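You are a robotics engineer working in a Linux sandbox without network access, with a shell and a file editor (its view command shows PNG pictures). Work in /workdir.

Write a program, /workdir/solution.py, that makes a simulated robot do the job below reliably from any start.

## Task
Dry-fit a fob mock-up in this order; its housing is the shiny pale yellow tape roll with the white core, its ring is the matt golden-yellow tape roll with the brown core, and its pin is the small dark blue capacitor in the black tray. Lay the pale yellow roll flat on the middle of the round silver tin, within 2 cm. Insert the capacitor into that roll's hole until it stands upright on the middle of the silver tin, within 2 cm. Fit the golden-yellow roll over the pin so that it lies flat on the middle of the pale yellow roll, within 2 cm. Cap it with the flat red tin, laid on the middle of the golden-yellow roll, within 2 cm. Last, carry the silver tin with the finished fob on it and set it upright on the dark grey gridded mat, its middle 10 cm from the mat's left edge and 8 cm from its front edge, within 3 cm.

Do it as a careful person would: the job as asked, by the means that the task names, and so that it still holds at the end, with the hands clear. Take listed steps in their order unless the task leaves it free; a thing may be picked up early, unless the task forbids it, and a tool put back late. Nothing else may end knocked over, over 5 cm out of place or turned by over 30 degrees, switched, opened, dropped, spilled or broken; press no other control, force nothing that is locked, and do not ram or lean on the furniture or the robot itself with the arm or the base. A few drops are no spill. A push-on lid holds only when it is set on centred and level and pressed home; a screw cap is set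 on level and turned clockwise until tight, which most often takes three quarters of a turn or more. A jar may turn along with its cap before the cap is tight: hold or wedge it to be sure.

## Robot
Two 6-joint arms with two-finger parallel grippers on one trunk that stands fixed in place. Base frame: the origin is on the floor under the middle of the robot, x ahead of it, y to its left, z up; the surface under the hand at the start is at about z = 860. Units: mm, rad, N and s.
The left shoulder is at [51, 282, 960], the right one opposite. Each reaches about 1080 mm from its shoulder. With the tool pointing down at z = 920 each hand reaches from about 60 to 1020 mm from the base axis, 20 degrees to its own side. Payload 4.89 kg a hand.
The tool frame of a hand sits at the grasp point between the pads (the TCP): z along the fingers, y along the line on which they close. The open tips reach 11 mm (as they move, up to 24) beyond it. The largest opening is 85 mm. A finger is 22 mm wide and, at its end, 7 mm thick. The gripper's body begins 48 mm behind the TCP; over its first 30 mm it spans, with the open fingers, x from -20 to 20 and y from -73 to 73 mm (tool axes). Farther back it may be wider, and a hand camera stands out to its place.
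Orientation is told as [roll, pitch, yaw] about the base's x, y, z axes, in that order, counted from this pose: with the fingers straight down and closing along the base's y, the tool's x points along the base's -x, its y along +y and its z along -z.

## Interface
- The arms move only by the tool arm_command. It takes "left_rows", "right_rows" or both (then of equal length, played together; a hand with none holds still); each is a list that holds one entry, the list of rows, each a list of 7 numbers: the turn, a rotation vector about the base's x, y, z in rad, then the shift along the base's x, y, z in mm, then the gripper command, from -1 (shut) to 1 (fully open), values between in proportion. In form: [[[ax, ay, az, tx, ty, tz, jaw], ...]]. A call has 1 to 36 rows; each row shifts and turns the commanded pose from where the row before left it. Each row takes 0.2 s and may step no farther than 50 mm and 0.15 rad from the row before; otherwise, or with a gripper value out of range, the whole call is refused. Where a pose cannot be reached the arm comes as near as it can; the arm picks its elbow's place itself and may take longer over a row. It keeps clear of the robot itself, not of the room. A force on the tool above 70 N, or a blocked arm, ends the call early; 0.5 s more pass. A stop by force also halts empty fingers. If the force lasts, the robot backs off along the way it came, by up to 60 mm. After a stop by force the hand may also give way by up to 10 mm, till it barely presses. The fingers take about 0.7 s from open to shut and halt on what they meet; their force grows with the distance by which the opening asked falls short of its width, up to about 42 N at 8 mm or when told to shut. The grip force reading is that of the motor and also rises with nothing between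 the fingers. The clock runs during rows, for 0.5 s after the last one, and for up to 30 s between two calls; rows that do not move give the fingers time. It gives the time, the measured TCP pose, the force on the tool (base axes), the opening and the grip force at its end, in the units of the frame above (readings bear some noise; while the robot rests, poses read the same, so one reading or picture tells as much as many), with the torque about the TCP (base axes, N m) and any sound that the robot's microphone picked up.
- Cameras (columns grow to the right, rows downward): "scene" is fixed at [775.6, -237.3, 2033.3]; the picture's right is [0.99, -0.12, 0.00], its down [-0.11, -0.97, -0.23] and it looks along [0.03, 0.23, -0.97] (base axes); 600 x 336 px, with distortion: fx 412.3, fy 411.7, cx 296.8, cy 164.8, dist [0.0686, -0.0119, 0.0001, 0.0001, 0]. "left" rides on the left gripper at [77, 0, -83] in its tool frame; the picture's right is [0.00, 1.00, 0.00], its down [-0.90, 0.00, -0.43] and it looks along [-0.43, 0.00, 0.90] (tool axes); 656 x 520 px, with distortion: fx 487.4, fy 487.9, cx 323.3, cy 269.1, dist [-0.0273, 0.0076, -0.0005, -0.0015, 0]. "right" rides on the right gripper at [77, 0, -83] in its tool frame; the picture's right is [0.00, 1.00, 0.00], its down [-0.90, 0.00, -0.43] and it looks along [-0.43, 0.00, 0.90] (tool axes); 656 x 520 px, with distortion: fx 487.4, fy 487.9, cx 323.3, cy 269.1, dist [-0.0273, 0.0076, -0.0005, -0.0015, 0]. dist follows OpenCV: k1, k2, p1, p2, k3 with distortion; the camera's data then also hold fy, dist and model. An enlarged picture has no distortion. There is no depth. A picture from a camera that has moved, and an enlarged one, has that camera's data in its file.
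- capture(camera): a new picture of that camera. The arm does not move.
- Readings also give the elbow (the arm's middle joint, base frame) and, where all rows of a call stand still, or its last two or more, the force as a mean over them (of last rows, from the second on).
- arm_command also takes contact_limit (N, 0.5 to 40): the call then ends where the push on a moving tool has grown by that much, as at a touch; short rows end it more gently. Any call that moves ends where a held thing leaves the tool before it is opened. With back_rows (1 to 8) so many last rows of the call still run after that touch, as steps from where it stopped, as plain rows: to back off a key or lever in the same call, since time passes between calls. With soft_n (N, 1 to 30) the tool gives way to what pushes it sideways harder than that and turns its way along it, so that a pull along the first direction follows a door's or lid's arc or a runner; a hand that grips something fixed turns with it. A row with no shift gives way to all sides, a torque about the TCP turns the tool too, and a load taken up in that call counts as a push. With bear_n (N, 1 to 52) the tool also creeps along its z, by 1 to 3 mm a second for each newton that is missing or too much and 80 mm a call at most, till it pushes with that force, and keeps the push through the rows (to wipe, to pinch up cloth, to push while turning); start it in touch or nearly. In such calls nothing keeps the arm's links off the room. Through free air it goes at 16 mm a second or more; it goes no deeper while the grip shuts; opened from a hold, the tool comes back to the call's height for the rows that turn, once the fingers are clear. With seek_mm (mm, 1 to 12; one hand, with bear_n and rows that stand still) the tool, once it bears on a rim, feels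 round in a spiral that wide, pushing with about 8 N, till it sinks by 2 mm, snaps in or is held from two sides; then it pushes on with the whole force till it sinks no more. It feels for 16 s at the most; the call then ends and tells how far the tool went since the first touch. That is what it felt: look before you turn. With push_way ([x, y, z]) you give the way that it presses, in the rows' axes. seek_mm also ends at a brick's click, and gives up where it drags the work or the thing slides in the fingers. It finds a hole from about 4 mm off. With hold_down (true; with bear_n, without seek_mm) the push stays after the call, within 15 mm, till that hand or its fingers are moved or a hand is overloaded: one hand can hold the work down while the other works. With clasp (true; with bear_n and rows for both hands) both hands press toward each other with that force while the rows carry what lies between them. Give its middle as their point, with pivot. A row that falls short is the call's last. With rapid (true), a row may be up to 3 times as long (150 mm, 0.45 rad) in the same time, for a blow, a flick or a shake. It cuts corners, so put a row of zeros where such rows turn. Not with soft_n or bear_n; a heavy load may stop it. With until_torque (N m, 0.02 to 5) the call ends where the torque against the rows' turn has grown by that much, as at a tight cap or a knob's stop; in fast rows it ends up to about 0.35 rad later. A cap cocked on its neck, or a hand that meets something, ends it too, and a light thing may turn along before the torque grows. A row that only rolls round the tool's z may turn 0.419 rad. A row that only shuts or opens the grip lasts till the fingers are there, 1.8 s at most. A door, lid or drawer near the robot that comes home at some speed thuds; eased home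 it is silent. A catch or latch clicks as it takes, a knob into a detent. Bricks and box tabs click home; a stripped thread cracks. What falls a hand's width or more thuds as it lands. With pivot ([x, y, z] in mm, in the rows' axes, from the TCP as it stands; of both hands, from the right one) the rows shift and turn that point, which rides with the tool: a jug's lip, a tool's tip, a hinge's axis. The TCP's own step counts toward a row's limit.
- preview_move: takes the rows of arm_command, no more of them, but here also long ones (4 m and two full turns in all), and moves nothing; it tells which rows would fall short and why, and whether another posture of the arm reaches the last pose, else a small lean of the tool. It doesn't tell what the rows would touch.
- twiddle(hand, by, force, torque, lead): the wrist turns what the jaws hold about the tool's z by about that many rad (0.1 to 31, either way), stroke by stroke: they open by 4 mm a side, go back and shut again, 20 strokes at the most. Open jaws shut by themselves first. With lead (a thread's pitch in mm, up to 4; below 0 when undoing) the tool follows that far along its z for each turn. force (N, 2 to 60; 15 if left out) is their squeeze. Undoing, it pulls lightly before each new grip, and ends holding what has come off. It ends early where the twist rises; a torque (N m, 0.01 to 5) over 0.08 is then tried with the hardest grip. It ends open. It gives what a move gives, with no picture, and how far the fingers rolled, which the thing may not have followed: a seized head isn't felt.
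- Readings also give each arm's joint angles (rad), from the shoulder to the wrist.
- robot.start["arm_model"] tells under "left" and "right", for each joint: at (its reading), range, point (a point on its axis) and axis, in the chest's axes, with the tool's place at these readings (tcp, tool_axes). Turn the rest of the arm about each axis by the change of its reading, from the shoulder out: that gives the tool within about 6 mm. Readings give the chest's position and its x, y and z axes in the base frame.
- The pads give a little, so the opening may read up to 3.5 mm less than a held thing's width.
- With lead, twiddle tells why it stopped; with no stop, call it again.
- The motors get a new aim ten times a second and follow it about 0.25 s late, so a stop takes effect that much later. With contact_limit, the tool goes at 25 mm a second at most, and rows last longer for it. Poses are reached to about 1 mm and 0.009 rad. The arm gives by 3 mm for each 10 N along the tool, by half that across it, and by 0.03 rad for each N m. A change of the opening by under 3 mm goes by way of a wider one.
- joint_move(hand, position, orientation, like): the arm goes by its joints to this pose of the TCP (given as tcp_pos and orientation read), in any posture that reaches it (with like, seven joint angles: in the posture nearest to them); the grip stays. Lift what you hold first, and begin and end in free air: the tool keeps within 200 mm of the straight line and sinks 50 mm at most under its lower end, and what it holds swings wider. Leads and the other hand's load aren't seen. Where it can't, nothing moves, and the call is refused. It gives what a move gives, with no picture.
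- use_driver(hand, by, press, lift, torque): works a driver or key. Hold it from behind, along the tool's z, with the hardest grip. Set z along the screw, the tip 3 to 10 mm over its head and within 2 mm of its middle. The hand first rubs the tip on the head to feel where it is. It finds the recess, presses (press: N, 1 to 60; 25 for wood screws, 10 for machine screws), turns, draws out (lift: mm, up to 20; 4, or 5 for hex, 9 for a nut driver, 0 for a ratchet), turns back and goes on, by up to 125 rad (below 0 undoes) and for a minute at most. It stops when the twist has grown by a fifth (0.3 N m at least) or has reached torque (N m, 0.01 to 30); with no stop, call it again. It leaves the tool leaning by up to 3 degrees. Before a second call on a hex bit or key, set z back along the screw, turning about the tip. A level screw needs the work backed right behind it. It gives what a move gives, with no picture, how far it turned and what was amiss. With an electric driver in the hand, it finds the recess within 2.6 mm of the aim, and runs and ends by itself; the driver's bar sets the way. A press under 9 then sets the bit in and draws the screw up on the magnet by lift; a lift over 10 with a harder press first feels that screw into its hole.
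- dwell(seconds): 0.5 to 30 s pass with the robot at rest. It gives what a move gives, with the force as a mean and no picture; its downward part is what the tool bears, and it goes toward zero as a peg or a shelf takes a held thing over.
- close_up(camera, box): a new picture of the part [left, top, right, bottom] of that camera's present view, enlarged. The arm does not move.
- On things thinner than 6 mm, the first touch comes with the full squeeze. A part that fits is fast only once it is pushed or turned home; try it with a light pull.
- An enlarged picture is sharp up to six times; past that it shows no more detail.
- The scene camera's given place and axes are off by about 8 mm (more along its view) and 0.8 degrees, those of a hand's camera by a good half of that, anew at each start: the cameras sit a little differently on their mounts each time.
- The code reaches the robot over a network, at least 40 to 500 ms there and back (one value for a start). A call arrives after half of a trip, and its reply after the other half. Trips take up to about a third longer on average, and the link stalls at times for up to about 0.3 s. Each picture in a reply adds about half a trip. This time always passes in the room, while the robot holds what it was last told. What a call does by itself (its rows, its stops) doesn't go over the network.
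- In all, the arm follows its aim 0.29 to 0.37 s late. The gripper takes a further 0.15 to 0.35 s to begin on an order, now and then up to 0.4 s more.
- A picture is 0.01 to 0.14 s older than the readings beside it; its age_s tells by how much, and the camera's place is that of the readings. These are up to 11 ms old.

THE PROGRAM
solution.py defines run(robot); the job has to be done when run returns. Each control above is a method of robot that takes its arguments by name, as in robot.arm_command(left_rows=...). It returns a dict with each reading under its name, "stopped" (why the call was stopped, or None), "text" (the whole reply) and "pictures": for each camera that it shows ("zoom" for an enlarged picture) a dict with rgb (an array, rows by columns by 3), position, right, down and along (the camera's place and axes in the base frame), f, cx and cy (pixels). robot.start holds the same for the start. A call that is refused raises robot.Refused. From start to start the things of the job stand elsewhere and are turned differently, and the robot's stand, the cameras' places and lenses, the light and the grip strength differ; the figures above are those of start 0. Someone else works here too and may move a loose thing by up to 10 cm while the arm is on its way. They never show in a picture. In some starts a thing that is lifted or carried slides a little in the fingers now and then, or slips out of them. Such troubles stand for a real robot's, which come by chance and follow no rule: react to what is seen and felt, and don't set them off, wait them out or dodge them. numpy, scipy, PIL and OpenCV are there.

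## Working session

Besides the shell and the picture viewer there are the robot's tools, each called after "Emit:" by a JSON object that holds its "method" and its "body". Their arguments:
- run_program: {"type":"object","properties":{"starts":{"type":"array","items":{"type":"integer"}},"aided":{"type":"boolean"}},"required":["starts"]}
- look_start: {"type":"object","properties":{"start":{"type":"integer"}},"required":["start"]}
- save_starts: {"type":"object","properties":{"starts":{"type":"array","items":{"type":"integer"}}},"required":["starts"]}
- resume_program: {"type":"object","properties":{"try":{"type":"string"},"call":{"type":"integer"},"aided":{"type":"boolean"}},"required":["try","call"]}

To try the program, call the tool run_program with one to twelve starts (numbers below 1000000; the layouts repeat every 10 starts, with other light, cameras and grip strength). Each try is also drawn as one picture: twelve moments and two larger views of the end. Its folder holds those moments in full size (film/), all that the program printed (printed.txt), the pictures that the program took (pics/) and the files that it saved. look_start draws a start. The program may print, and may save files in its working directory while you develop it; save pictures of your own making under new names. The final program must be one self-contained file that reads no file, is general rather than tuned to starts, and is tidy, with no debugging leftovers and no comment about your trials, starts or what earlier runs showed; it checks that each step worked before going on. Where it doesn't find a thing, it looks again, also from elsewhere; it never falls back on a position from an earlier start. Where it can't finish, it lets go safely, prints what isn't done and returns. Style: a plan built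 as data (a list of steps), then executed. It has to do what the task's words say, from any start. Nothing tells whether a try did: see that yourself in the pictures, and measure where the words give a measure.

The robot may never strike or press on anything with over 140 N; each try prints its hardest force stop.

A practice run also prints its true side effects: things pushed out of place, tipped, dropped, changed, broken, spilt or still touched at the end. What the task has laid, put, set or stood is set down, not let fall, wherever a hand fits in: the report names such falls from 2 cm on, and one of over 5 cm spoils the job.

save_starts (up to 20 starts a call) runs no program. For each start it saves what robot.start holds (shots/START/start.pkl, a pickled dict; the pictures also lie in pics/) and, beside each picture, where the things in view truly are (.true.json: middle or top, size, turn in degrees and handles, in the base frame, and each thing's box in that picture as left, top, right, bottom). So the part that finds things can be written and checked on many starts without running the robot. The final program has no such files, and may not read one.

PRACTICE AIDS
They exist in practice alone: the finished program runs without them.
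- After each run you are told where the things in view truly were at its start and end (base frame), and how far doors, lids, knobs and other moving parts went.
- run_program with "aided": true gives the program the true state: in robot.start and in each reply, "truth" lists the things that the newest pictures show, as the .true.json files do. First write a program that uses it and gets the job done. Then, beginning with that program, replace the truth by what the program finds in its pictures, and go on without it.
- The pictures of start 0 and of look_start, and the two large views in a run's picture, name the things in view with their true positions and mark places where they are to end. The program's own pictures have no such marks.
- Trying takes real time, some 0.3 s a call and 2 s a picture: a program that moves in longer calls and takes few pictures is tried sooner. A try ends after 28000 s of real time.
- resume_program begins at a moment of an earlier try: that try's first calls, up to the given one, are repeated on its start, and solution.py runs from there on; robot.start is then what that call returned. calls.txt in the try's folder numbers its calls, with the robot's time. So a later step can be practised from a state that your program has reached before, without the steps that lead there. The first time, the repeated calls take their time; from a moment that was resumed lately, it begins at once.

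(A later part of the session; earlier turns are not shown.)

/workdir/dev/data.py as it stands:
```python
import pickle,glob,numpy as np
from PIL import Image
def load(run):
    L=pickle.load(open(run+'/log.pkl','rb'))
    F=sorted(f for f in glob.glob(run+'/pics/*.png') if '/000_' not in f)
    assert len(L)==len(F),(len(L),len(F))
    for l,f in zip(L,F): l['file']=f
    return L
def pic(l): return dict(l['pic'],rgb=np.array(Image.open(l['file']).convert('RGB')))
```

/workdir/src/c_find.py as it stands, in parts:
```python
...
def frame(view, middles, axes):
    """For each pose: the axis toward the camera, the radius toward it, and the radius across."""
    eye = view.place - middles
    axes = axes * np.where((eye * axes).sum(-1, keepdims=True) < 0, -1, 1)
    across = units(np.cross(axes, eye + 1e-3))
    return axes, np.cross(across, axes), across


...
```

View /tmp/m.png

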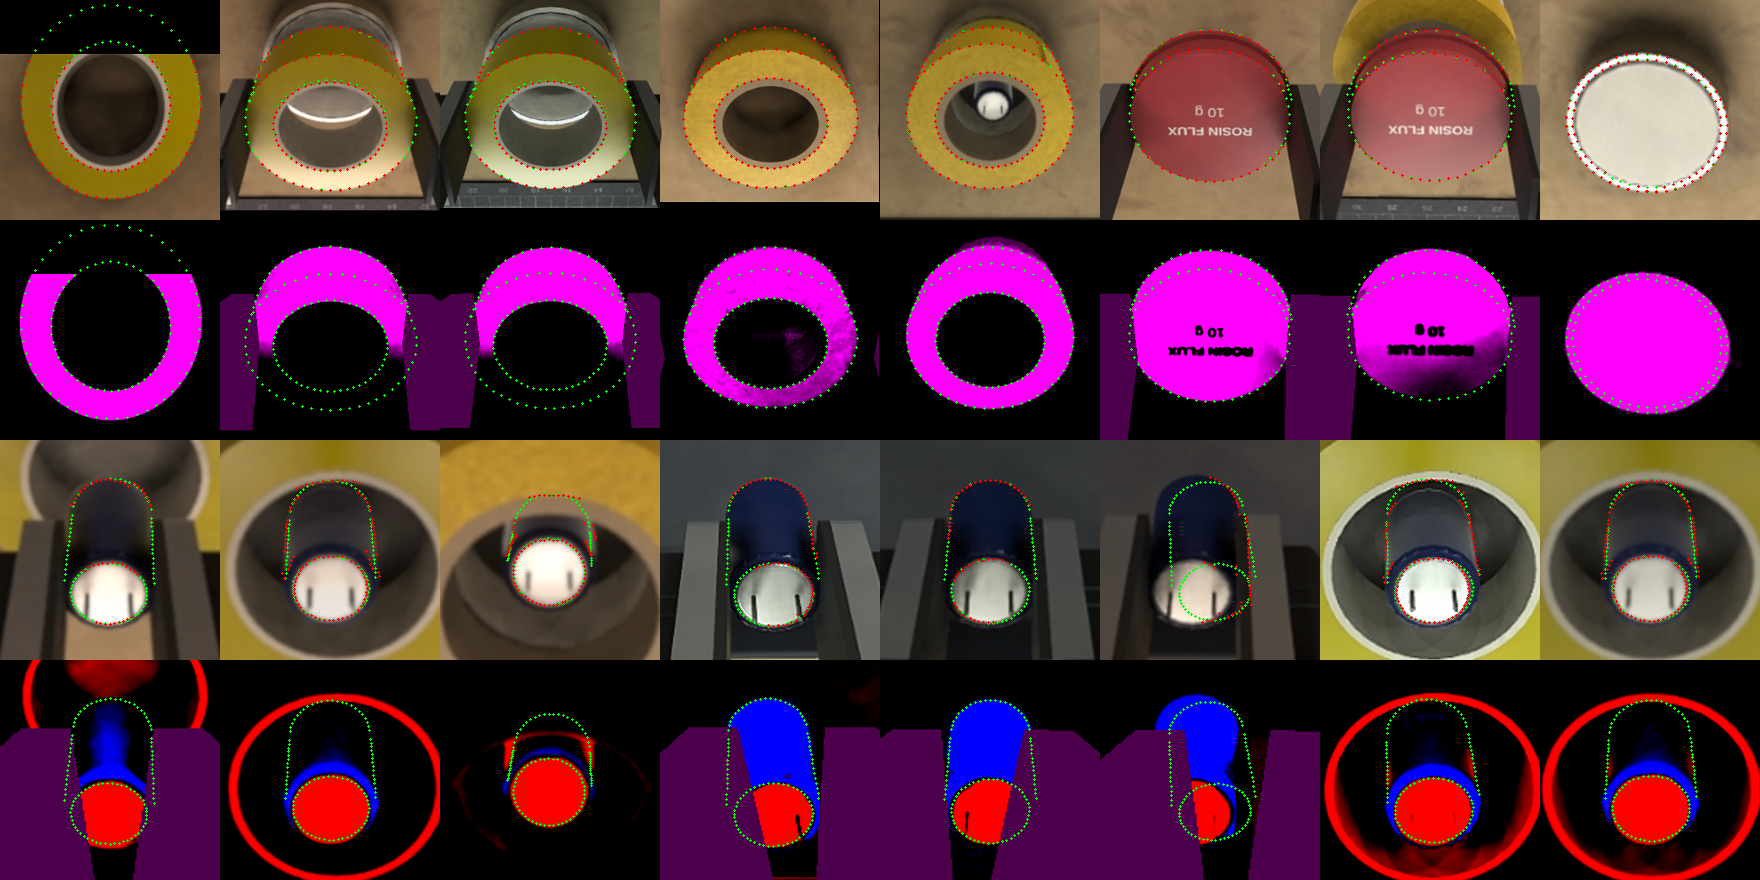

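```bash
cd /workdir && rm src/*.py && cat > src/a_view.py <<'EOF'
"""Dry-fit the fob mock-up on the silver tin, then carry the tin to the gridded mat.

Each hand camera is first calibrated on the marks of the bench top. The five round things are
then located by fitting their edges, and the steps of PLAN are done in order. Every step is
checked in a new picture; after a mishap the robot looks around and takes up the first step
that does not hold. Lengths are in mm; a tool pose is (x, y, z, roll, pitch, yaw).
"""
import itertools
from typing import Callable, NamedTuple

import cv2
import numpy as np
from scipy.optimize import least_squares
from scipy.spatial.transform import Rotation

BENCH = 860.0
UP = np.array([0.0, 0.0, 1.0])
FULL_OPENING = 85.0


class Trouble(Exception):
    """Something did not go as intended."""


class Shape(NamedTuple):
    """A round thing: the radius and height of its body, and the radii of its top and its core."""
    words: str
    radius: float
    height: float
    disc: float
    core: float = 0.0


SHAPES = {
    "silver": Shape("silver tin", 29.9, 23.0, 27.7),
    "pale": Shape("pale yellow roll", 29.0, 20.0, 29.0, 19.4),
    "pin": Shape("capacitor", 7.7, 25.0, 6.4),
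    "gold": Shape("golden-yellow roll", 31.0, 19.0, 31.0, 20.3),
    "red": Shape("red tin", 24.0, 9.8, 22.9),
}


class Pose(NamedTuple):
    """Where a round thing is: its middle and its axis."""
    middle: np.ndarray
    axis: np.ndarray = UP

    @property
    def tilt(self):
        return np.degrees(np.arccos(np.clip(self.axis[2], -1, 1)))

    def carried(self, tool, new_tool):
        """The pose after the hand that holds the thing has gone from one tool pose to another."""
        turn = tool_axes(new_tool) @ tool_axes(tool).T
        return Pose(new_tool[:3] + turn @ (self.middle - tool[:3]), turn @ self.axis)


# ---------------------------------------------------------------------------- geometry

def unit(v):
    return v / np.maximum(np.linalg.norm(v, axis=-1, keepdims=True), 1e-9)


def ramp(x, zero, one):
    return np.clip((x - zero) / (one - zero), 0, 1)


def apart(a, b):
    """The level distance between two points."""
    return np.linalg.norm(a[..., :2] - b[..., :2], axis=-1)


def heading(yaw):
    return np.array([np.cos(yaw), np.sin(yaw), 0.0])


def shifted(tool, shift):
    return tool + np.r_[shift, 0, 0, 0]


def tool_axes(tool):
    """The tool's x, y and z axes as columns."""
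    return Rotation.from_euler("xyz", tool[..., 3:]).as_matrix() * [-1, 1, -1]


def tip_reach(width):
    """How far the finger tips stand beyond the TCP at this opening."""
    return np.interp(width, [0, 15, 30, 48, 60, 72, 85], [24.1, 24.2, 23.5, 21.3, 18.9, 15.6, 10.9])


def skin(name, pose, pitch):
    """Points all over the outside of a thing."""
    _, radius, height, _, core = SHAPES[name]
    across = unit(np.cross(pose.axis, [0.6, 0.7, 0.4]))
    angle = np.arange(0, 2 * np.pi, pitch / radius)[:, None]
    ring = np.cos(angle) * across + np.sin(angle) * np.cross(pose.axis, across)
    rings = [(r, h) for r in np.arange(radius, max(core - 3, 0), -pitch) for h in (-height / 2, height / 2)]
    rings += [(radius, h) for h in np.arange(-height / 2, height / 2, pitch)]
    return np.concatenate([pose.middle + ring * r + pose.axis * h for r, h in rings])


# ---------------------------------------------------------------------------- cameras

def chroma(rgb):
    """Log brightness, and log red and log blue against green."""
    log = np.log(rgb + 6.0)
    return np.stack([log[..., 1], log[..., 0] - log[..., 1], log[..., 2] - log[..., 1]], -1)


def sample(image, pixels):
    """The image's values at these rows of pixels; NaN outside it."""
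    return cv2.remap(image, pixels.astype(np.float32), None, cv2.INTER_LINEAR, borderValue=(np.nan,) * 4)


def peak_offset(before, peak, after):
    return np.clip(0.5 * (after - before) / np.maximum(2 * peak - before - after, 1e-9), -1, 1)


class View:
    """An undistorted picture of a hand camera, with the camera's place."""

    def __init__(self, picture, tool, width, mount, bench):
        self.lens = np.array([[picture["f"], 0, picture["cx"]],
                              [0, picture.get("fy", picture["f"]), picture["cy"]], [0, 0, 1]])
        rgb = np.asarray(picture["rgb"], np.float32)
        maps = cv2.initUndistortRectifyMap(self.lens, np.array(picture.get("dist", [0] * 5), float),
                                           None, self.lens, rgb.shape[1::-1], cv2.CV_32FC1)
        rgb = cv2.remap(rgb, *maps, cv2.INTER_CUBIC, borderMode=cv2.BORDER_REPLICATE)
        self.rgb = cv2.GaussianBlur(rgb.clip(0, 255), (0, 0), 0.9)
        self.told_place = np.array(picture["position"], float)
        self.told_turn = Rotation.from_matrix(np.array([picture[k] for k in ("right", "down", "along")]).T)
        self.tool, self.width = tool, width
        self.prepare(mount, bench)

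    def remount(self, mount):
        """Apply the mount's error: a shift and a turn in the camera's own axes."""
        self.place = self.told_place + self.told_turn.apply(mount[:3])
        self.axes = (self.told_turn * Rotation.from_rotvec(mount[3:])).as_matrix()

    def prepare(self, mount, bench):
        """Tell the colours against the bench's, and blank out the fingers."""
        self.remount(mount)
        self.colour = (chroma(self.rgb) - bench).astype(np.float32)
        self.hidden = np.zeros(self.rgb.shape[:2], np.uint8)
        self.likes = {}
        tip, half = tip_reach(self.width), self.width / 2
        pad = [(1, 0.5), (8, 0.5), (17, -15), (28, -45), (1, -38)]
        knuckle = [(3, -38), (28, -45), (45, -70), (-4, -60)]
        for side, part in itertools.product((1, -1), (pad, knuckle)):
            corners = np.array([(x, side * (half + y), tip + z) for x in (-11.5, 11.5) for y, z in part])
            self.hide(self.tool[:3] + corners @ tool_axes(self.tool).T)

    def hide(self, points):
        """Blank out what a body with these points covers."""
        cv2.fillConvexPoly(self.hidden, cv2.convexHull(self.project(points).round().astype(np.int32)), 1)
        self.likes.clear()

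    def project(self, points):
        p = (points - self.place) @ (self.axes @ self.lens.T)
        return p[..., :2] / np.maximum(p[..., 2:], 1.0)

    def shows(self, point):
        column, row = self.project(point)
        return 0 < column < self.rgb.shape[1] and 0 < row < self.rgb.shape[0]

    def pixel_size(self, point):
        return np.linalg.norm(point - self.place) / self.lens[0, 0]

    def at_height(self, pixels, z):
        """The points at height z that these pixels show."""
        rays = np.insert(pixels, 2, 1, axis=-1) @ np.linalg.inv(self.lens).T @ self.axes.T
        return self.place + rays * (z - self.place[2]) / np.minimum(rays[..., 2:], -1e-3)

    def flatten(self, image, z, corner, shape, pitch):
        """The image as it would lie on the level plane at z: rows along x, columns along y."""
        plane = np.column_stack([[0, pitch, 0], [pitch, 0, 0], [*corner, z] - self.place])
        return cv2.warpPerspective(image, self.lens @ self.axes.T @ plane, shape[::-1],
                                   flags=cv2.INTER_LINEAR | cv2.WARP_INVERSE_MAP)

    def likeness(self, name):
        """How much each pixel looks like the thing's top, and like its wall; NaN where blanked out."""
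        if name not in self.likes:
            light, red, blue = cv2.split(self.colour)
            if name in ("pale", "gold"):
                hue = (red + 0.07 * light) * (1 if name == "gold" else -1)
                top = wall = ramp(blue, -0.1, -0.3) * ramp(abs(red), 0.3, 0.2) * ramp(hue, -0.04, 0.01).clip(0.2)
            elif name == "red":
                top = wall = ramp(red, 0.12, 0.3) * ramp(blue, 0.05, 0.18)
            else:
                top = wall = ramp(blue - red, 0.1, 0.25) * ramp(blue - red, 0.9, 0.7) * ramp(light, -0.45, -0.1)
            if name == "pin":
                wall = ramp(blue, 0.36, 0.56) * ramp(light, -0.2, -0.6)
            self.likes[name] = np.dstack([top, wall])
            self.likes[name][self.hidden > 0] = np.nan
        return self.likes[name]

    def bare(self):
        """Where the bare bench top shows."""
        light, red, blue = cv2.split(cv2.blur(self.colour, (3, 3)))
        return (np.hypot(red, blue) < 0.13) & (light > -0.7) & (self.hidden == 0)


def bench_colour(views):
    """The commonest warm colour of these views."""
    colours = np.concatenate([chroma(cv2.blur(v.rgb, (7, 7))[::6, ::6]).reshape(-1, 3) for v in views])
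    warmth = colours[:, 1] - colours[:, 2]
    mode = np.median(colours[warmth >= np.median(warmth)], 0)
    for reach in (0.2, 0.1, 0.06):
        mode = np.median(colours[np.hypot(*(colours - mode)[:, 1:].T) < reach], 0)
    return mode


def match_marks(views, search):
    """Pixels of two views that show the same scuff on the bench: (view, pixels, view, pixels)."""
    corner, shape, half = (400.0, -750.0), (600, 1500), 20
    flats, pairs, far = [], [], half + search
    for view in views:
        bare = cv2.morphologyEx(view.bare().astype(np.float32), cv2.MORPH_CLOSE, np.ones((5, 5)))
        seen = np.float32(view.flatten(cv2.erode(bare, np.ones((13, 13))), BENCH, corner, shape, 1.0) > 0.99)
        grey = view.flatten(np.log(view.rgb.mean(2) + 6), BENCH, corner, shape, 1.0) * seen
        fine, coarse = (cv2.GaussianBlur(grey, (0, 0), s) / (cv2.GaussianBlur(seen, (0, 0), s) + 1e-6)
                        for s in (0.8, 4.0))
        flats.append((view, (fine - coarse).clip(-0.08, 0.08) * seen, cv2.blur(seen, (2 * half + 1,) * 2)))
    for (view_a, a, seen_a), (view_b, b, seen_b) in itertools.combinations(flats, 2):
        found = []
        for r, c in np.argwhere(np.minimum(seen_a, seen_b)[far:-far:20, far:-far:20] > 0.97) * 20 + far:
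            score = cv2.matchTemplate(b[r - far:r + far + 1, c - far:c + far + 1],
                                      a[r - half:r + half + 1, c - half:c + half + 1], cv2.TM_CCOEFF_NORMED)
            u, v = np.unravel_index(score.argmax(), score.shape)
            if score[u, v] > 0.55 and min(u, v) > 0 and max(u, v) < 2 * search:
                du, dv = peak_offset(*score[u - 1:u + 2, v]), peak_offset(*score[u, v - 1:v + 2])
                found.append([[r, c, 0], [r + u + du - search, c + v + dv - search, 0]])
        if found:
            points = np.array(found) + [*corner, BENCH]
            pairs.append((view_a, view_a.project(points[:, 0]), view_b, view_b.project(points[:, 1])))
    return pairs


def find_mount(views):
    """How the camera sits on its mount, from overlapping views of the bench; None if unsure."""
    mount, spread = np.zeros(6), np.array([5, 5, 9, 0.01, 0.01, 0.01])

    def misfit(trial):
        for view in views:
            view.remount(trial)
        return np.concatenate([(a.at_height(in_a, BENCH) - b.at_height(in_b, BENCH))[:, :2]
                               for a, in_a, b, in_b in pairs])

    for search, scales in ((42, (8.0, 2.0)), (6, (0.5,))):
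        pairs = match_marks(views, search)
        if not pairs:
            return None
        for scale in scales:
            mount = least_squares(lambda m: np.r_[misfit(m).ravel(), 0.3 * scale * m / spread], mount,
                                  x_scale=spread, loss="cauchy", f_scale=scale).x
        agree = np.linalg.norm(misfit(mount), axis=1) < 1.0
    return mount if agree.sum() >= 40 and agree.mean() > 0.6 else None
EOF
cat > src/b_find.py <<'EOF'


# ---------------------------------------------------------------------------- finding the round things

class Fit(NamedTuple):
    """A pose, with the shares of its edges and of its colours that the pictures bear out."""
    pose: Pose
    edges: float = 0.0
    colours: float = 0.0

    @property
    def merit(self):
        return 2 * self.edges + self.colours

    @property
    def good(self):
        return self.edges > 0.55 and self.colours > 0.35 and self.merit > 2.0


def facing_axes(view, middles, axes):
    """For each pose, as rows: the radius toward the camera, the radius across, the axis toward it."""
    eye = view.place - middles
    axes = axes * np.where((eye * axes).sum(-1, keepdims=True) < 0, -1, 1)
    across = unit(np.cross(axes, eye + 1e-3))
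    return np.stack([np.cross(across, axes), across, axes], -2)


def polar(spots):
    """Points in facing_axes, from (radius, angle from the camera's side, height over the middle)."""
    radius, angle, height = np.reshape(spots, (-1, 3)).T
    return np.stack([radius * np.cos(angle), radius * np.sin(angle), height], -1)


def resemblance(view, name, middles, axes, unseen_weight=1.0):
    """For each pose, up to 1 where it covers the thing's colours and has none of them around it."""
    _, radius, height, disc, core = SHAPES[name]
    gap, top = min(2.5, radius / 5), height / 2
    low = top if name == "silver" else -top - gap  # the tin's wall only mirrors the bench
    circle = np.linspace(-np.pi, np.pi, 16, endpoint=False) + 0.2
    groups = [[(r, a, top) for r in (max(core + gap, radius / 2), disc - gap) for a in circle],
              [(radius, a, h) for h in (gap - top, 0, top - gap) for a in np.linspace(-1, 1, 5)],
              [(radius + gap, a, low if abs(a) < 1.5 else top + gap / 2) for a in circle]
              + [(radius + gap, a, h) for a in (-1.5, 1.5) for h in (low / 2, top / 2)],
              [(core - gap if core else disc + 0.6 * gap, a, top) for a in circle]]
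    points = middles[:, None] + polar(sum(groups, [])) @ facing_axes(view, middles, axes)
    face, wall, around, border = np.split(sample(view.likeness(name), view.project(points)),
                                          np.cumsum([len(g) for g in groups[:-1]]), axis=1)

    def mean(values, unseen):
        return np.average(np.nan_to_num(values, nan=unseen), 1, np.where(np.isnan(values), unseen_weight, 1))

    facing = (unit(view.place - middles) * axes).sum(-1)
    on_face, face_area = mean(face[..., 0], 0.5), np.abs(facing) * np.pi * radius ** 2
    wall_area = np.sqrt(1.0001 - facing ** 2) * 2 * radius * height * (name != "silver")
    if core:
        on_face -= mean(border[..., 0], 0.15)
    if name == "pin":  # its white top in a blue rim is surer than its glossy wall
        on_face += 0.3 * (mean(border[..., 1], 0.5) - 1) - mean(border[..., 0], 0.15)
        on_face = np.where(facing > 0, on_face, mean(face[..., 1], 0.5))
        face_area *= np.where(facing > 0, 4, 1)
    inside = (on_face * face_area + mean(wall[..., 1], 0.5) * wall_area) / (face_area + wall_area)
    return inside - mean(around[..., 1], 0.2)


def rough_poses(views, name, source, patch):
    """Likely poses for a patch of the thing's colour in the source view, by a narrowing random search."""
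    _, radius, height, _, _ = SHAPES[name]
    random, count, kept = np.random.default_rng(0), 1800, 12
    axes = unit(random.normal(size=(count, 3)))
    axes[:count if name == "silver" else count // 3] = UP
    loose = name != "silver"
    along = random.choice([0, height / 2], (count, 1)) * axes
    z = (BENCH + np.abs(axes[:, 2]) * height / 2 + np.hypot(*axes[:, :2].T) * radius
         + random.choice([0, 0, 3, 10, 21, 42, 62], count) * loose)
    pixels = patch[random.integers(len(patch), size=(count, 5))].mean(1)
    middles = source.at_height(pixels, z[:, None] + along[:, 2:]) - along

    def scores():
        return sum(resemblance(view, name, middles, axes) for view in views)

    best = scores().reshape(kept, -1).argmax(1) + np.arange(0, count, count // kept)
    for step in (0.3, 0.3, 0.2, 0.2, 0.12, 0.08, 0.05):
        jitter = random.normal(size=(3, 30, kept, 3)) * step
        jitter[:, 0] = 0
        shifts = jitter[0] * radius / 2 + jitter[1, ..., :1] * 20 * unit(middles[best] - source.place)
        middles = (middles[best] + shifts * [1, 1, loose]).reshape(-1, 3)
        axes = unit(axes[best] + jitter[2] * (axes[best, 2:] < 1)).reshape(-1, 3)
        score = scores()
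        best = score.reshape(-1, kept).argmax(0) * kept + np.arange(kept)
    return [Pose(middles[i], axes[i]) for i in (max(group, key=score.item) for group in best.reshape(3, -1))]


def outlines(view, name, pose):
    """The thing's visible edges, each with its colour on the left, and whether top or wall colour ends there."""
    _, radius, height, disc, core = SHAPES[name]
    toward, _, axis = facing_axes(view, *pose)
    eye, top = view.place - pose.middle, height / 2
    side = np.arccos(min(0.98, radius / max(eye @ toward, 1)))

    def arc(r, start, end, h):
        return np.linspace([r, start, h], [r, end, h], 2 * max(2, round(abs(end - start) * 8)) + 1)[1::2]

    if name == "silver":
        return [(arc(r, 0, 2 * np.pi, top), (0.3, 0)) for r in (radius, disc)]
    if name == "pin" and axis @ pose.axis > 0 and eye @ axis > top + 0.1 * np.linalg.norm(eye):
        edges = [(arc(disc, 0, 2 * np.pi, top), (1, 0))]
    elif name == "pin":
        edges = [(arc(radius, side, 2 * np.pi - side, top), (0, 1))]
    else:
        edges = [(arc(disc, side, 2 * np.pi - side, top), (0, 1)), (arc(disc, -side, side, top), (0, -0.25))]
    if core and eye @ axis > top + 0.25 * np.linalg.norm(eye):
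        edges.append((arc(core, 2 * np.pi, 0, top), (1, 0)))
    if side > 0.4:
        edges.append((arc(radius, -side, side, -top), (0, 1)))
        line = np.linspace([radius, side, -0.8 * top], [radius, side, 0.8 * top], 2 + round(4 * height / radius))
        edges += [(line, (0, 1)), (line * [1, -1, -1], (0, 1))]
    return edges


class Edges:
    """The strongest steps in colour that a view shows across a pose's edges, within reach (mm) of them."""

    def __init__(self, view, name, pose, reach):
        edges, axes = outlines(view, name, pose), facing_axes(view, *pose)
        arms = [polar(edge) @ axes for edge, _ in edges]
        ends = np.concatenate([np.tile(end, (len(edge), 1)) for edge, end in edges])
        curves = [view.project(pose.middle + arm) for arm in arms]
        here = np.concatenate(curves)
        normals = unit(np.concatenate([np.gradient(c, axis=0) for c in curves])[:, ::-1] * [-1, 1])
        reach = int(np.clip(reach / view.pixel_size(pose.middle), 2, 40))
        steps = np.arange(-reach - 4, reach + 5)
        lines = here[:, None] + normals[:, None] * steps[:, None]
        rgb, like = sample(view.rgb, lines), sample(view.likeness(name), lines)
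        seen = np.isfinite(like[:, reach + 1:reach + 8]).all((1, 2))
        slope = np.nan_to_num(np.linalg.norm(rgb[:, 4:-2] - rgb[:, 2:-4], axis=-1))
        leaving = (np.nan_to_num(like[:, :-6] - like[:, 6:]).clip(0, 1) * ends[:, None]).sum(-1)
        peaks = slope[:, 1:-1] >= np.maximum(slope[:, :-2], slope[:, 2:]).clip(4)
        merit = (np.sqrt(slope) * (0.3 + leaving))[:, 1:-1] * peaks * np.exp(-0.5 * (steps[4:-4] / reach) ** 2)
        rows, best = np.arange(len(here)), merit.argmax(1) + 1
        shift = steps[best + 3] + peak_offset(*(slope[rows, best + k] for k in (-1, 0, 1)))
        self.view, self.count, self.clear = view, len(here), merit.any(1)[seen]
        self.arms, self.pixels = np.concatenate(arms)[seen], (here + normals * shift[:, None])[seen]
        self.normals = normals[seen] / max(1.0, 0.3 / view.pixel_size(pose.middle))

    def misfit(self, middle, turn):
        return ((self.view.project(middle + self.arms @ turn.T) - self.pixels) * self.normals).sum(1)


def fit_pose(views, name, pose, freedom=5):
    """Fit the thing's edges from this pose on. Freedom: 2 only sideways, 3 also in height, 5 also in tilt."""
    widest = min(4.0, SHAPES[name].radius / 3)
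    freedom = 2 if name == "silver" else freedom

    def misfit(trial):
        turn = Rotation.from_rotvec(trial[3:] @ tilts / 30).as_matrix()
        return [e.misfit(pose.middle + trial[:3], turn) for e in edges]

    for reach in (widest, widest * 0.6, 1.2, 0.7):
        edges, tilts = [Edges(v, name, pose, reach) for v in views], facing_axes(views[0], *pose)[:2]
        clear, change = np.concatenate([e.clear for e in edges]), np.zeros(5)
        if clear.sum() < 12:
            return Fit(pose)
        errors = np.concatenate(misfit(change))
        slopes = np.stack([np.concatenate(misfit(0.01 * d)) - errors for d in np.eye(5)[:freedom]], 1) / 0.01
        damping = np.diag([0.001, 0.001, 0.003, 0.03, 0.03][:freedom]) * reach ** 2
        for scale in np.geomspace(3 * reach, 0.7, 8):
            weighted = slopes.T * clear / (1 + ((errors + slopes @ change[:freedom]) / scale) ** 2) ** 2
            change[:freedom] = -np.linalg.solve(weighted @ slopes + damping, weighted @ errors)
        left = misfit(change)
        pose = Pose(pose.middle + change[:3], Rotation.from_rotvec(change[3:] @ tilts / 30).apply(pose.axis))
    least_seen = 0.2 if freedom == 2 else 0.5
    shares = np.array([[(e.clear & (np.abs(errors) < 1.3)).sum() / max(len(errors), least_seen * e.count),
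                        resemblance(e.view, name, pose.middle[None], pose.axis[None], 0.02)[0]]
                       for e, errors in zip(edges, left)])
    weights = [1e-6 + (share[0] * len(e.clear) / e.count) ** 2 for e, share in zip(edges, shares)]
    return Fit(pose if name == "pin" or pose.axis[2] > 0 else Pose(pose.middle, -pose.axis),
               *np.average(shares, 0, weights))


def search(views, name, allowed):
    """The best fit for the thing among the patches of its colour, at a place for which allowed is true."""
    _, radius, height, _, _ = SHAPES[name]
    best = Fit(None)
    for view, channel in itertools.product(views, (0, 1) if name == "pin" else (0,)):
        mask = cv2.morphologyEx(np.uint8(view.likeness(name)[..., channel] > 0.55), cv2.MORPH_OPEN, np.ones((3, 3)))
        for patch in cv2.findContours(mask, cv2.RETR_LIST, cv2.CHAIN_APPROX_NONE)[0]:
            spot = view.at_height(patch[:, 0].mean(0), BENCH + height)
            size = cv2.contourArea(cv2.convexHull(patch)) * (view.pixel_size(spot) / radius) ** 2
            if cv2.contourArea(patch, True) > 0 or not 0.5 < size < 40 or not allowed(spot):
                continue
            if best.merit > 2.6 and apart(view.at_height(patch[:, 0].mean(0), best.pose.middle[2]),
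                                          best.pose.middle) < 15:
                continue
            seeing = sorted((v for v in views if v.shows(spot)), key=lambda v: (v is not view, v.pixel_size(spot)))
            for pose in rough_poses(seeing[:3], name, view, patch[:, 0]):
                fit = fit_pose(seeing[:4], name, pose)
                if fit.merit > best.merit and fit.pose.middle[2] > BENCH and allowed(fit.pose.middle):
                    best = fit
    return best
EOF
python3 - <<'EOF'
s='''import sys,glob,pickle,time,numpy as np,cv2
sys.path.insert(0,'/workdir/dev')
from data import load,pic
from PIL import Image
for f in sorted(glob.glob('/workdir/src/[a-z]_*.py')): exec(compile(open(f).read(),f,'exec'))
np.set_printoptions(precision=2,suppress=True,linewidth=200)
M=pickle.load(open('/workdir/dev/M.pkl','rb'))
BAD={('runs/003_start7','right'),('runs/005_start5','right'),('runs/005_start6','right')}
def full(run,l,raw=False):
    m,b=(np.zeros(6),np.zeros(3)) if raw else M[run,l['cam']]
    if m is None or (run,l['cam']) in BAD: return None
    h=l['cam']; r=l['read']
    return View(pic(l),np.r_[r[h+'_tcp_pos'],r[h+'_orientation']],r[h+'_gripper_width'],m,b)
def true_mid(T,k):
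    t=T[k]; c=np.array(t['centre'],float)
    if t['tilt']<8: c[2]=t['foot_top_z'][0]+SHAPES[k].height/2
    return c
def grid(ims,cols,out='/tmp/m.png',scale=1):
    ims=[np.clip(i,0,255).astype(np.uint8) for i in ims]; ims=[np.dstack([i]*3) if i.ndim==2 else i for i in ims]
    h=max(i.shape[0] for i in ims); w=max(i.shape[1] for i in ims); rows=(len(ims)+cols-1)//cols
    W=np.zeros((h*rows,w*cols,3),np.uint8)
    for k,i in enumerate(ims): W[h*(k//cols):h*(k//cols)+i.shape[0],w*(k%cols):w*(k%cols)+i.shape[1]]=i
    if scale!=1: W=cv2.resize(W,None,fx=scale,fy=scale,interpolation=cv2.INTER_AREA)
    Image.fromarray(W).save(out)
def overlay(v,k,pose,size=220,base=None,wide=1.35):
    half=np.hypot(SHAPES[k].radius,SHAPES[k].height/2)*wide/v.pixel_size(pose.middle); Z=size/2/half
    c=v.project(pose.middle); A=np.array([[Z,0,(half-c[0])*Z],[0,Z,(half-c[1])*Z]],float)
    im=cv2.warpAffine(v.rgb if base is None else base,A,(size,)*2,flags=cv2.INTER_CUBIC).clip(0,255).astype(np.uint8)
    e=Edges(v,k,pose,1.0)
    for p in v.project(pose.middle+e.arms): cv2.circle(im,tuple(int(round(x)) for x in A@np.r_[p,1]),1,(0,255,0),-1)
    for p in e.pixels[e.clear]: cv2.circle(im,tuple(int(round(x)) for x in A@np.r_[p,1]),1,(255,0,0),-1)
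    return im
def likeim(v,k):
    L=np.nan_to_num(v.likeness(k),nan=.3); return np.dstack([L[...,0],0*L[...,0],L[...,1]])*255
'''
open('/workdir/dev/lib.py','w').write(s)
EOF
cat > /tmp/t.py <<'EOF'
exec(open('/workdir/dev/lib.py').read())
for run in sorted(glob.glob('runs/010_*')):
    L=[l for l in load(run) if l['tag']=='survey']; V=[]
    for h in('left','right'):
        W=[full(run,l,True) for l in L if l['cam']==h]; b=bench_colour(W)
        for v in W: v.prepare(np.zeros(6),b)
        m=find_mount(W)
        for v in W: v.prepare(m,b)
        V+=W; d=np.abs(m-M[run,h][0])[:3].max()
    t=time.time(); o=[]
    for k in SHAPES:
        f=search(V,k,lambda p:450<p[0]<1000 and -600<p[1]<450); o.append(f'{k} {np.round(f.pose.middle-true_mid(L[-1]["truth"],k),1)} {f.pose.tilt:.0f} {f.edges:.2f} {f.colours:.2f}')
    print(run[-2:],f'{d:.2f} {time.time()-t:.1f}s',*o)
EOF
OMP_NUM_THREADS=1 python3 /tmp/t.py
```

```text
10 0.03 4.0s silver [0.8 0.1 0. ] 0 0.83 1.00 pale [1.  0.  0.2] 1 0.97 1.00 pin [0.8 0.1 0.2] 0 0.93 0.80 gold [ 0.  -0.1 -0.2] 1 0.87 0.99 red [-0.1 -0.5 -0.2] 1 0.92 0.98
11 0.07 4.6s silver [ 54.6 -60.    0. ] 0 0.86 1.00 pale [0.2 0.  0.6] 1 0.95 0.90 pin [-0.  -0.7 -0.2] 1 0.89 0.85 gold [-0.2 -0.4  1.3] 1 0.93 0.99 red [ 0.   0.1 -0.4] 1 0.94 0.99
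12 0.05 2.5s silver [ 0. -1.  0.] 0 0.75 1.00 pale [-0.  -0.2  0.3] 1 0.94 1.00 pin [ 0.3 -0.6 -0. ] 1 0.97 0.81 gold [-0.3  0.   0. ] 0 0.99 0.99 red [-0.5  0.  -0.2] 1 0.94 0.98
13 0.07 4.4s silver [-0.2  0.1  0. ] 0 0.88 1.00 pale [0.  0.1 0.2] 0 0.94 0.99 pin [ 0.5  0.1 -0.2] 1 0.98 0.87 gold [ 0.4 -0.9 -0.5] 0 0.98 1.00 red [ 0.2 -0.9 -0.3] 1 0.95 0.99
14 0.04 2.6s silver [-0.8 -0.6  0. ] 0 0.89 1.00 pale [-0.6  0.4  0. ] 0 0.98 1.00 pin [-0.3 -0.7 -0.2] 0 0.96 0.91 gold [-0.6  0.6  0.8] 2 0.94 0.99 red [-0.8  0.4 -0.3] 1 0.93 0.99
15 0.04 3.1s silver [-0.1 -0.2  0. ] 0 0.81 1.00 pale [-0.3 -0.1 -0.9] 0 0.94 0.96 pin [0.4 0.3 0. ] 1 0.94 0.91 gold [-0.4 -0.5 -0. ] 0 0.98 0.97 red [-0.6 -0.4 -0.3] 0 0.92 0.98
16 0.07 6.2s silver [-0.6 -0.3  0. ] 0 0.84 1.00 pale [0.1 0.5 0.1] 0 0.92 0.96 pin [-0.4 -0.1  0.1] 1 0.98 0.70 gold [-0.1  0.5  0.1] 0 0.95 0.98 red [ 0.2  0.6 -0.2] 1 0.92 0.98
19 0.05 4.3s silver [-0.  -0.1  0. ] 0 0.83 1.00 pale [-0.2 -0.4 -0.3] 0 0.95 0.99 pin [ 0.7 -0.3 -0.1] 1 0.95 0.69 gold [ 0.1 -0.2  0.9] 1 1.00 0.95 red [-0.1 -0.1 -0.2] 1 0.94 0.98
```

```bash
cd /workdir && cat > src/c_bench.py <<'EOF'


# ---------------------------------------------------------------------------- the map of the bench

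MAP_CORNER, MAP_SHAPE, MAP_PITCH = np.array([350.0, -700.0]), (400, 700), 2.0
MAP_CELLS = MAP_CORNER + MAP_PITCH * np.moveaxis(np.indices(MAP_SHAPE), 0, -1)
MAT_THICKNESS, TRAY_SIZE, TRAY_HEIGHT, CLUTTER_HEIGHT = 2.0, np.array([110.0, 150.0]), 22.0, 60.0


class Frame(NamedTuple):
    """A place and a turn on the bench."""
    origin: np.ndarray
    yaw: float

    def local(self, points):
        return (points[..., :2] - self.origin) @ Rotation.from_euler("z", self.yaw).as_matrix()[:2, :2]

    def point(self, ahead, left, z):
        return np.r_[self.origin, z] + ahead * heading(self.yaw) + left * heading(self.yaw + np.pi / 2)


def on_map(grid, points):
    cells = np.clip(np.rint((points[..., :2] - MAP_CORNER) / MAP_PITCH).astype(int), 0, np.array(MAP_SHAPE) - 1)
    return grid[cells[..., 0], cells[..., 1]]


def spread(grid, margin):
    """Each cell's greatest value within this distance."""
    size = 2 * round(margin / MAP_PITCH) + 1
    return cv2.dilate(np.float32(grid), cv2.getStructuringElement(cv2.MORPH_ELLIPSE, (size, size)))


def mosaic(views, feature, z):
    """The mean of a feature over the views that show each map cell at height z; 0 where none does."""
    total = sum(v.flatten(np.float32(np.dstack([feature(v) * (v.hidden == 0), v.hidden == 0])),
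                          z, MAP_CORNER, MAP_SHAPE, MAP_PITCH) for v in views)
    return total[..., 0] / np.maximum(total[..., 1], 0.5)


def dark_grey(view):
    light, red, blue = cv2.split(cv2.medianBlur(view.colour, 5))
    return (blue - red > 0.28) & (blue - red < 0.7) & (light < -0.1)


def gridded(view):
    lines = cv2.morphologyEx(view.colour[..., 0], cv2.MORPH_TOPHAT, np.ones((7, 7))).clip(0, 0.15)
    return dark_grey(view) * ramp(cv2.blur(lines, (25, 25)), 0.015, 0.035)


def best_frame(layers, yaws):
    """Where features best fill their regions (each a test of local x and y): the mean share and the frame."""
    offsets = MAP_PITCH * (np.moveaxis(np.indices((151, 151)), 0, -1) - 75)
    found = []
    for yaw in np.radians(yaws):
        regions = [np.float32(test(*np.moveaxis(Frame(np.zeros(2), yaw).local(offsets), -1, 0))) for _, test in layers]
        share = np.mean([cv2.filter2D(layer[0], -1, r / r.sum(), borderType=cv2.BORDER_CONSTANT)
                         for layer, r in zip(layers, regions)], 0)
        found.append((share.max(), Frame(MAP_CELLS[np.unravel_index(share.argmax(), MAP_SHAPE)], yaw)))
    return max(found, key=lambda f: f[0])


def find_mat(views):
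    """The mat's front left corner, with x along its left edge; None if it isn't seen."""
    grid, bare = mosaic(views, gridded, BENCH + MAT_THICKNESS), mosaic(views, View.bare, BENCH)
    grey = mosaic(views, dark_grey, BENCH + MAT_THICKNESS)
    share, corner = best_frame([
        (grid, lambda x, y: (x > 0) & (x < 70) & (y < 0) & (y > -130)),
        (grey, lambda x, y: (x > 0) & (x < 70) & (y < 0) & (y > -130) & ((x < 12) | (y > -12))),
        (bare, lambda x, y: (x > -12) & (x < 70) & (y < 12) & (y > -130) & ((x < 0) | (y > 0))),
    ], np.arange(-40, 41, 2))
    return corner if share > 0.82 else None


def find_tray(views):
    """The middle of the black tray; None if it isn't seen."""
    def beyond(x, y):
        return np.maximum(abs(x) - TRAY_SIZE[0] / 2, abs(y) - TRAY_SIZE[1] / 2)

    dark = mosaic(views, dark_grey, BENCH + TRAY_HEIGHT)
    other = mosaic(views, lambda v: ~dark_grey(v), BENCH + TRAY_HEIGHT)
    share, middle = best_frame([(dark, lambda x, y: abs(beyond(x, y) + 12) < 12),
                                (other, lambda x, y: abs(beyond(x, y) - 8) < 8)], np.arange(-90, 90, 5))
    return middle if share > 0.85 else None


class Bench:
    """What is known to lie where."""

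    def __init__(self):
        self.poses, self.mat, self.tray = {}, None, None
        self.bare = np.zeros(MAP_SHAPE, bool)
        self.top = np.zeros(MAP_SHAPE, np.uint8)
        self.clutter = np.zeros(MAP_SHAPE, np.uint8)

    def note_fixtures(self, views):
        """Map the mat, the tray, the bench top and the blue mat with its clutter."""
        self.mat, self.tray = find_mat(views) or self.mat, find_tray(views) or self.tray
        self.bare |= mosaic(views, View.bare, BENCH) > 0.6
        blue = mosaic(views, lambda v: (v.colour[..., 1] < -0.5) & (v.colour[..., 2] > 0.35), BENCH) > 0.6
        for region, cells in ((self.top, self.bare), (self.clutter, blue)):
            points = cv2.findNonZero(cv2.morphologyEx(np.uint8(cells), cv2.MORPH_OPEN, np.ones((11, 11))) | region)
            if points is not None:
                cv2.fillConvexPoly(region, cv2.convexHull(points), 1)

    def on_mat(self, points, margin=0.0):
        ahead, left = np.moveaxis(self.mat.local(points), -1, 0)
        return (ahead > -margin) & (left < margin)

    def may_hold_thing(self, point):
        return bool(on_map(self.top, point) or self.mat and self.on_mat(point))

    def foot(self, name):
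        return skin(name, self.poses[name], 4.0)[:, 2].min()

    def riders(self, name):
        """The things that lie on this one or over it, the topmost first."""
        middle = self.poses[name].middle
        return sorted((other for other, pose in self.poses.items() if pose.middle[2] > middle[2] + 4
                       and apart(pose.middle, middle) < SHAPES[name].radius + SHAPES[other].radius - 6),
                      key=lambda other: -self.poses[other].middle[2])

    def heights(self, without):
        """How high each cell is taken up, leaving out the named things."""
        heights = np.where(self.clutter > 0, BENCH + CLUTTER_HEIGHT, BENCH).astype(np.float32)
        if self.mat:
            heights += MAT_THICKNESS * self.on_mat(MAP_CELLS)
        if self.tray:
            beyond = (np.abs(self.tray.local(MAP_CELLS)) - TRAY_SIZE / 2).max(-1)
            heights += np.select([beyond < -9, beyond < 2], [4.0, TRAY_HEIGHT])
        for name in self.poses.keys() - set(without):
            points = skin(name, self.poses[name], 1.2)
            cells = tuple(on_map(index, points) for index in np.indices(MAP_SHAPE))
            np.maximum.at(heights, cells, points[:, 2])
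        return heights
EOF
cat > /tmp/t.py <<'EOF'
exec(open('/workdir/dev/lib.py').read())
bf=best_frame
def best_frame(*a):
    r=bf(*a); print(f'{r[0]:.2f}',end=' '); return r
ims=[]
for run in sorted(glob.glob('runs/010_*')):
    L=[l for l in load(run) if l['tag']=='survey']; V=[full(run,l) for l in L]; T=L[-1]['truth']
    t=time.time(); B=Bench(); B.note_fixtures(V)
    print(run[-2:],f'{time.time()-t:.1f}s',B.mat and (B.mat.origin-np.array(T['mat']['centre'][:2])-[-225,300],np.degrees(B.mat.yaw).round()),B.tray and (B.tray.origin-T['tray']['centre'][:2],np.degrees(B.tray.yaw).round()),end=' right only: ')
    find_mat(V[4:]); find_tray(V[4:]); print()
    if run[-2:] in('10','16'):
        ims+=[np.dstack([mosaic(V,lambda v:v.rgb[...,c],BENCH) for c in range(3)]),np.dstack([mosaic(V,gridded,BENCH),B.bare*.5+B.top*.2+B.clutter*.8,mosaic(V,dark_grey,BENCH)])*255]
grid(ims,2)
EOF
OMP_NUM_THREADS=1 python3 /tmp/t.py
```

```text
0.98 0.96 10 2.1s (array([ 3., -1.]), np.float64(0.0)) (array([0., 0.]), np.float64(0.0)) right only: 0.72 0.70 
0.98 0.96 11 1.9s (array([ 1., -1.]), np.float64(0.0)) (array([-2., -2.]), np.float64(0.0)) right only: 0.73 0.68 
0.97 0.94 12 1.8s (array([ 1., -1.]), np.float64(0.0)) (array([-2., -2.]), np.float64(0.0)) right only: 0.72 0.62 
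0.97 0.95 13 1.8s (array([ 1., -1.]), np.float64(0.0)) (array([0., 0.]), np.float64(0.0)) right only: 0.72 0.71 
0.99 0.96 14 1.7s (array([ 1., -1.]), np.float64(0.0)) (array([-2., -2.]), np.float64(0.0)) right only: 0.72 0.70 
0.98 0.96 15 1.7s (array([ 1., -1.]), np.float64(0.0)) (array([-2.,  0.]), np.float64(0.0)) right only: 0.72 0.69 
0.96 0.95 16 2.2s (array([ 1., -1.]), np.float64(0.0)) (array([-2., -2.]), np.float64(0.0)) right only: 0.71 0.70 
0.96 0.95 19 2.2s (array([ 1., -1.]), np.float64(0.0)) (array([ 0., -2.]), np.float64(0.0)) right only: 0.72 0.72 
```

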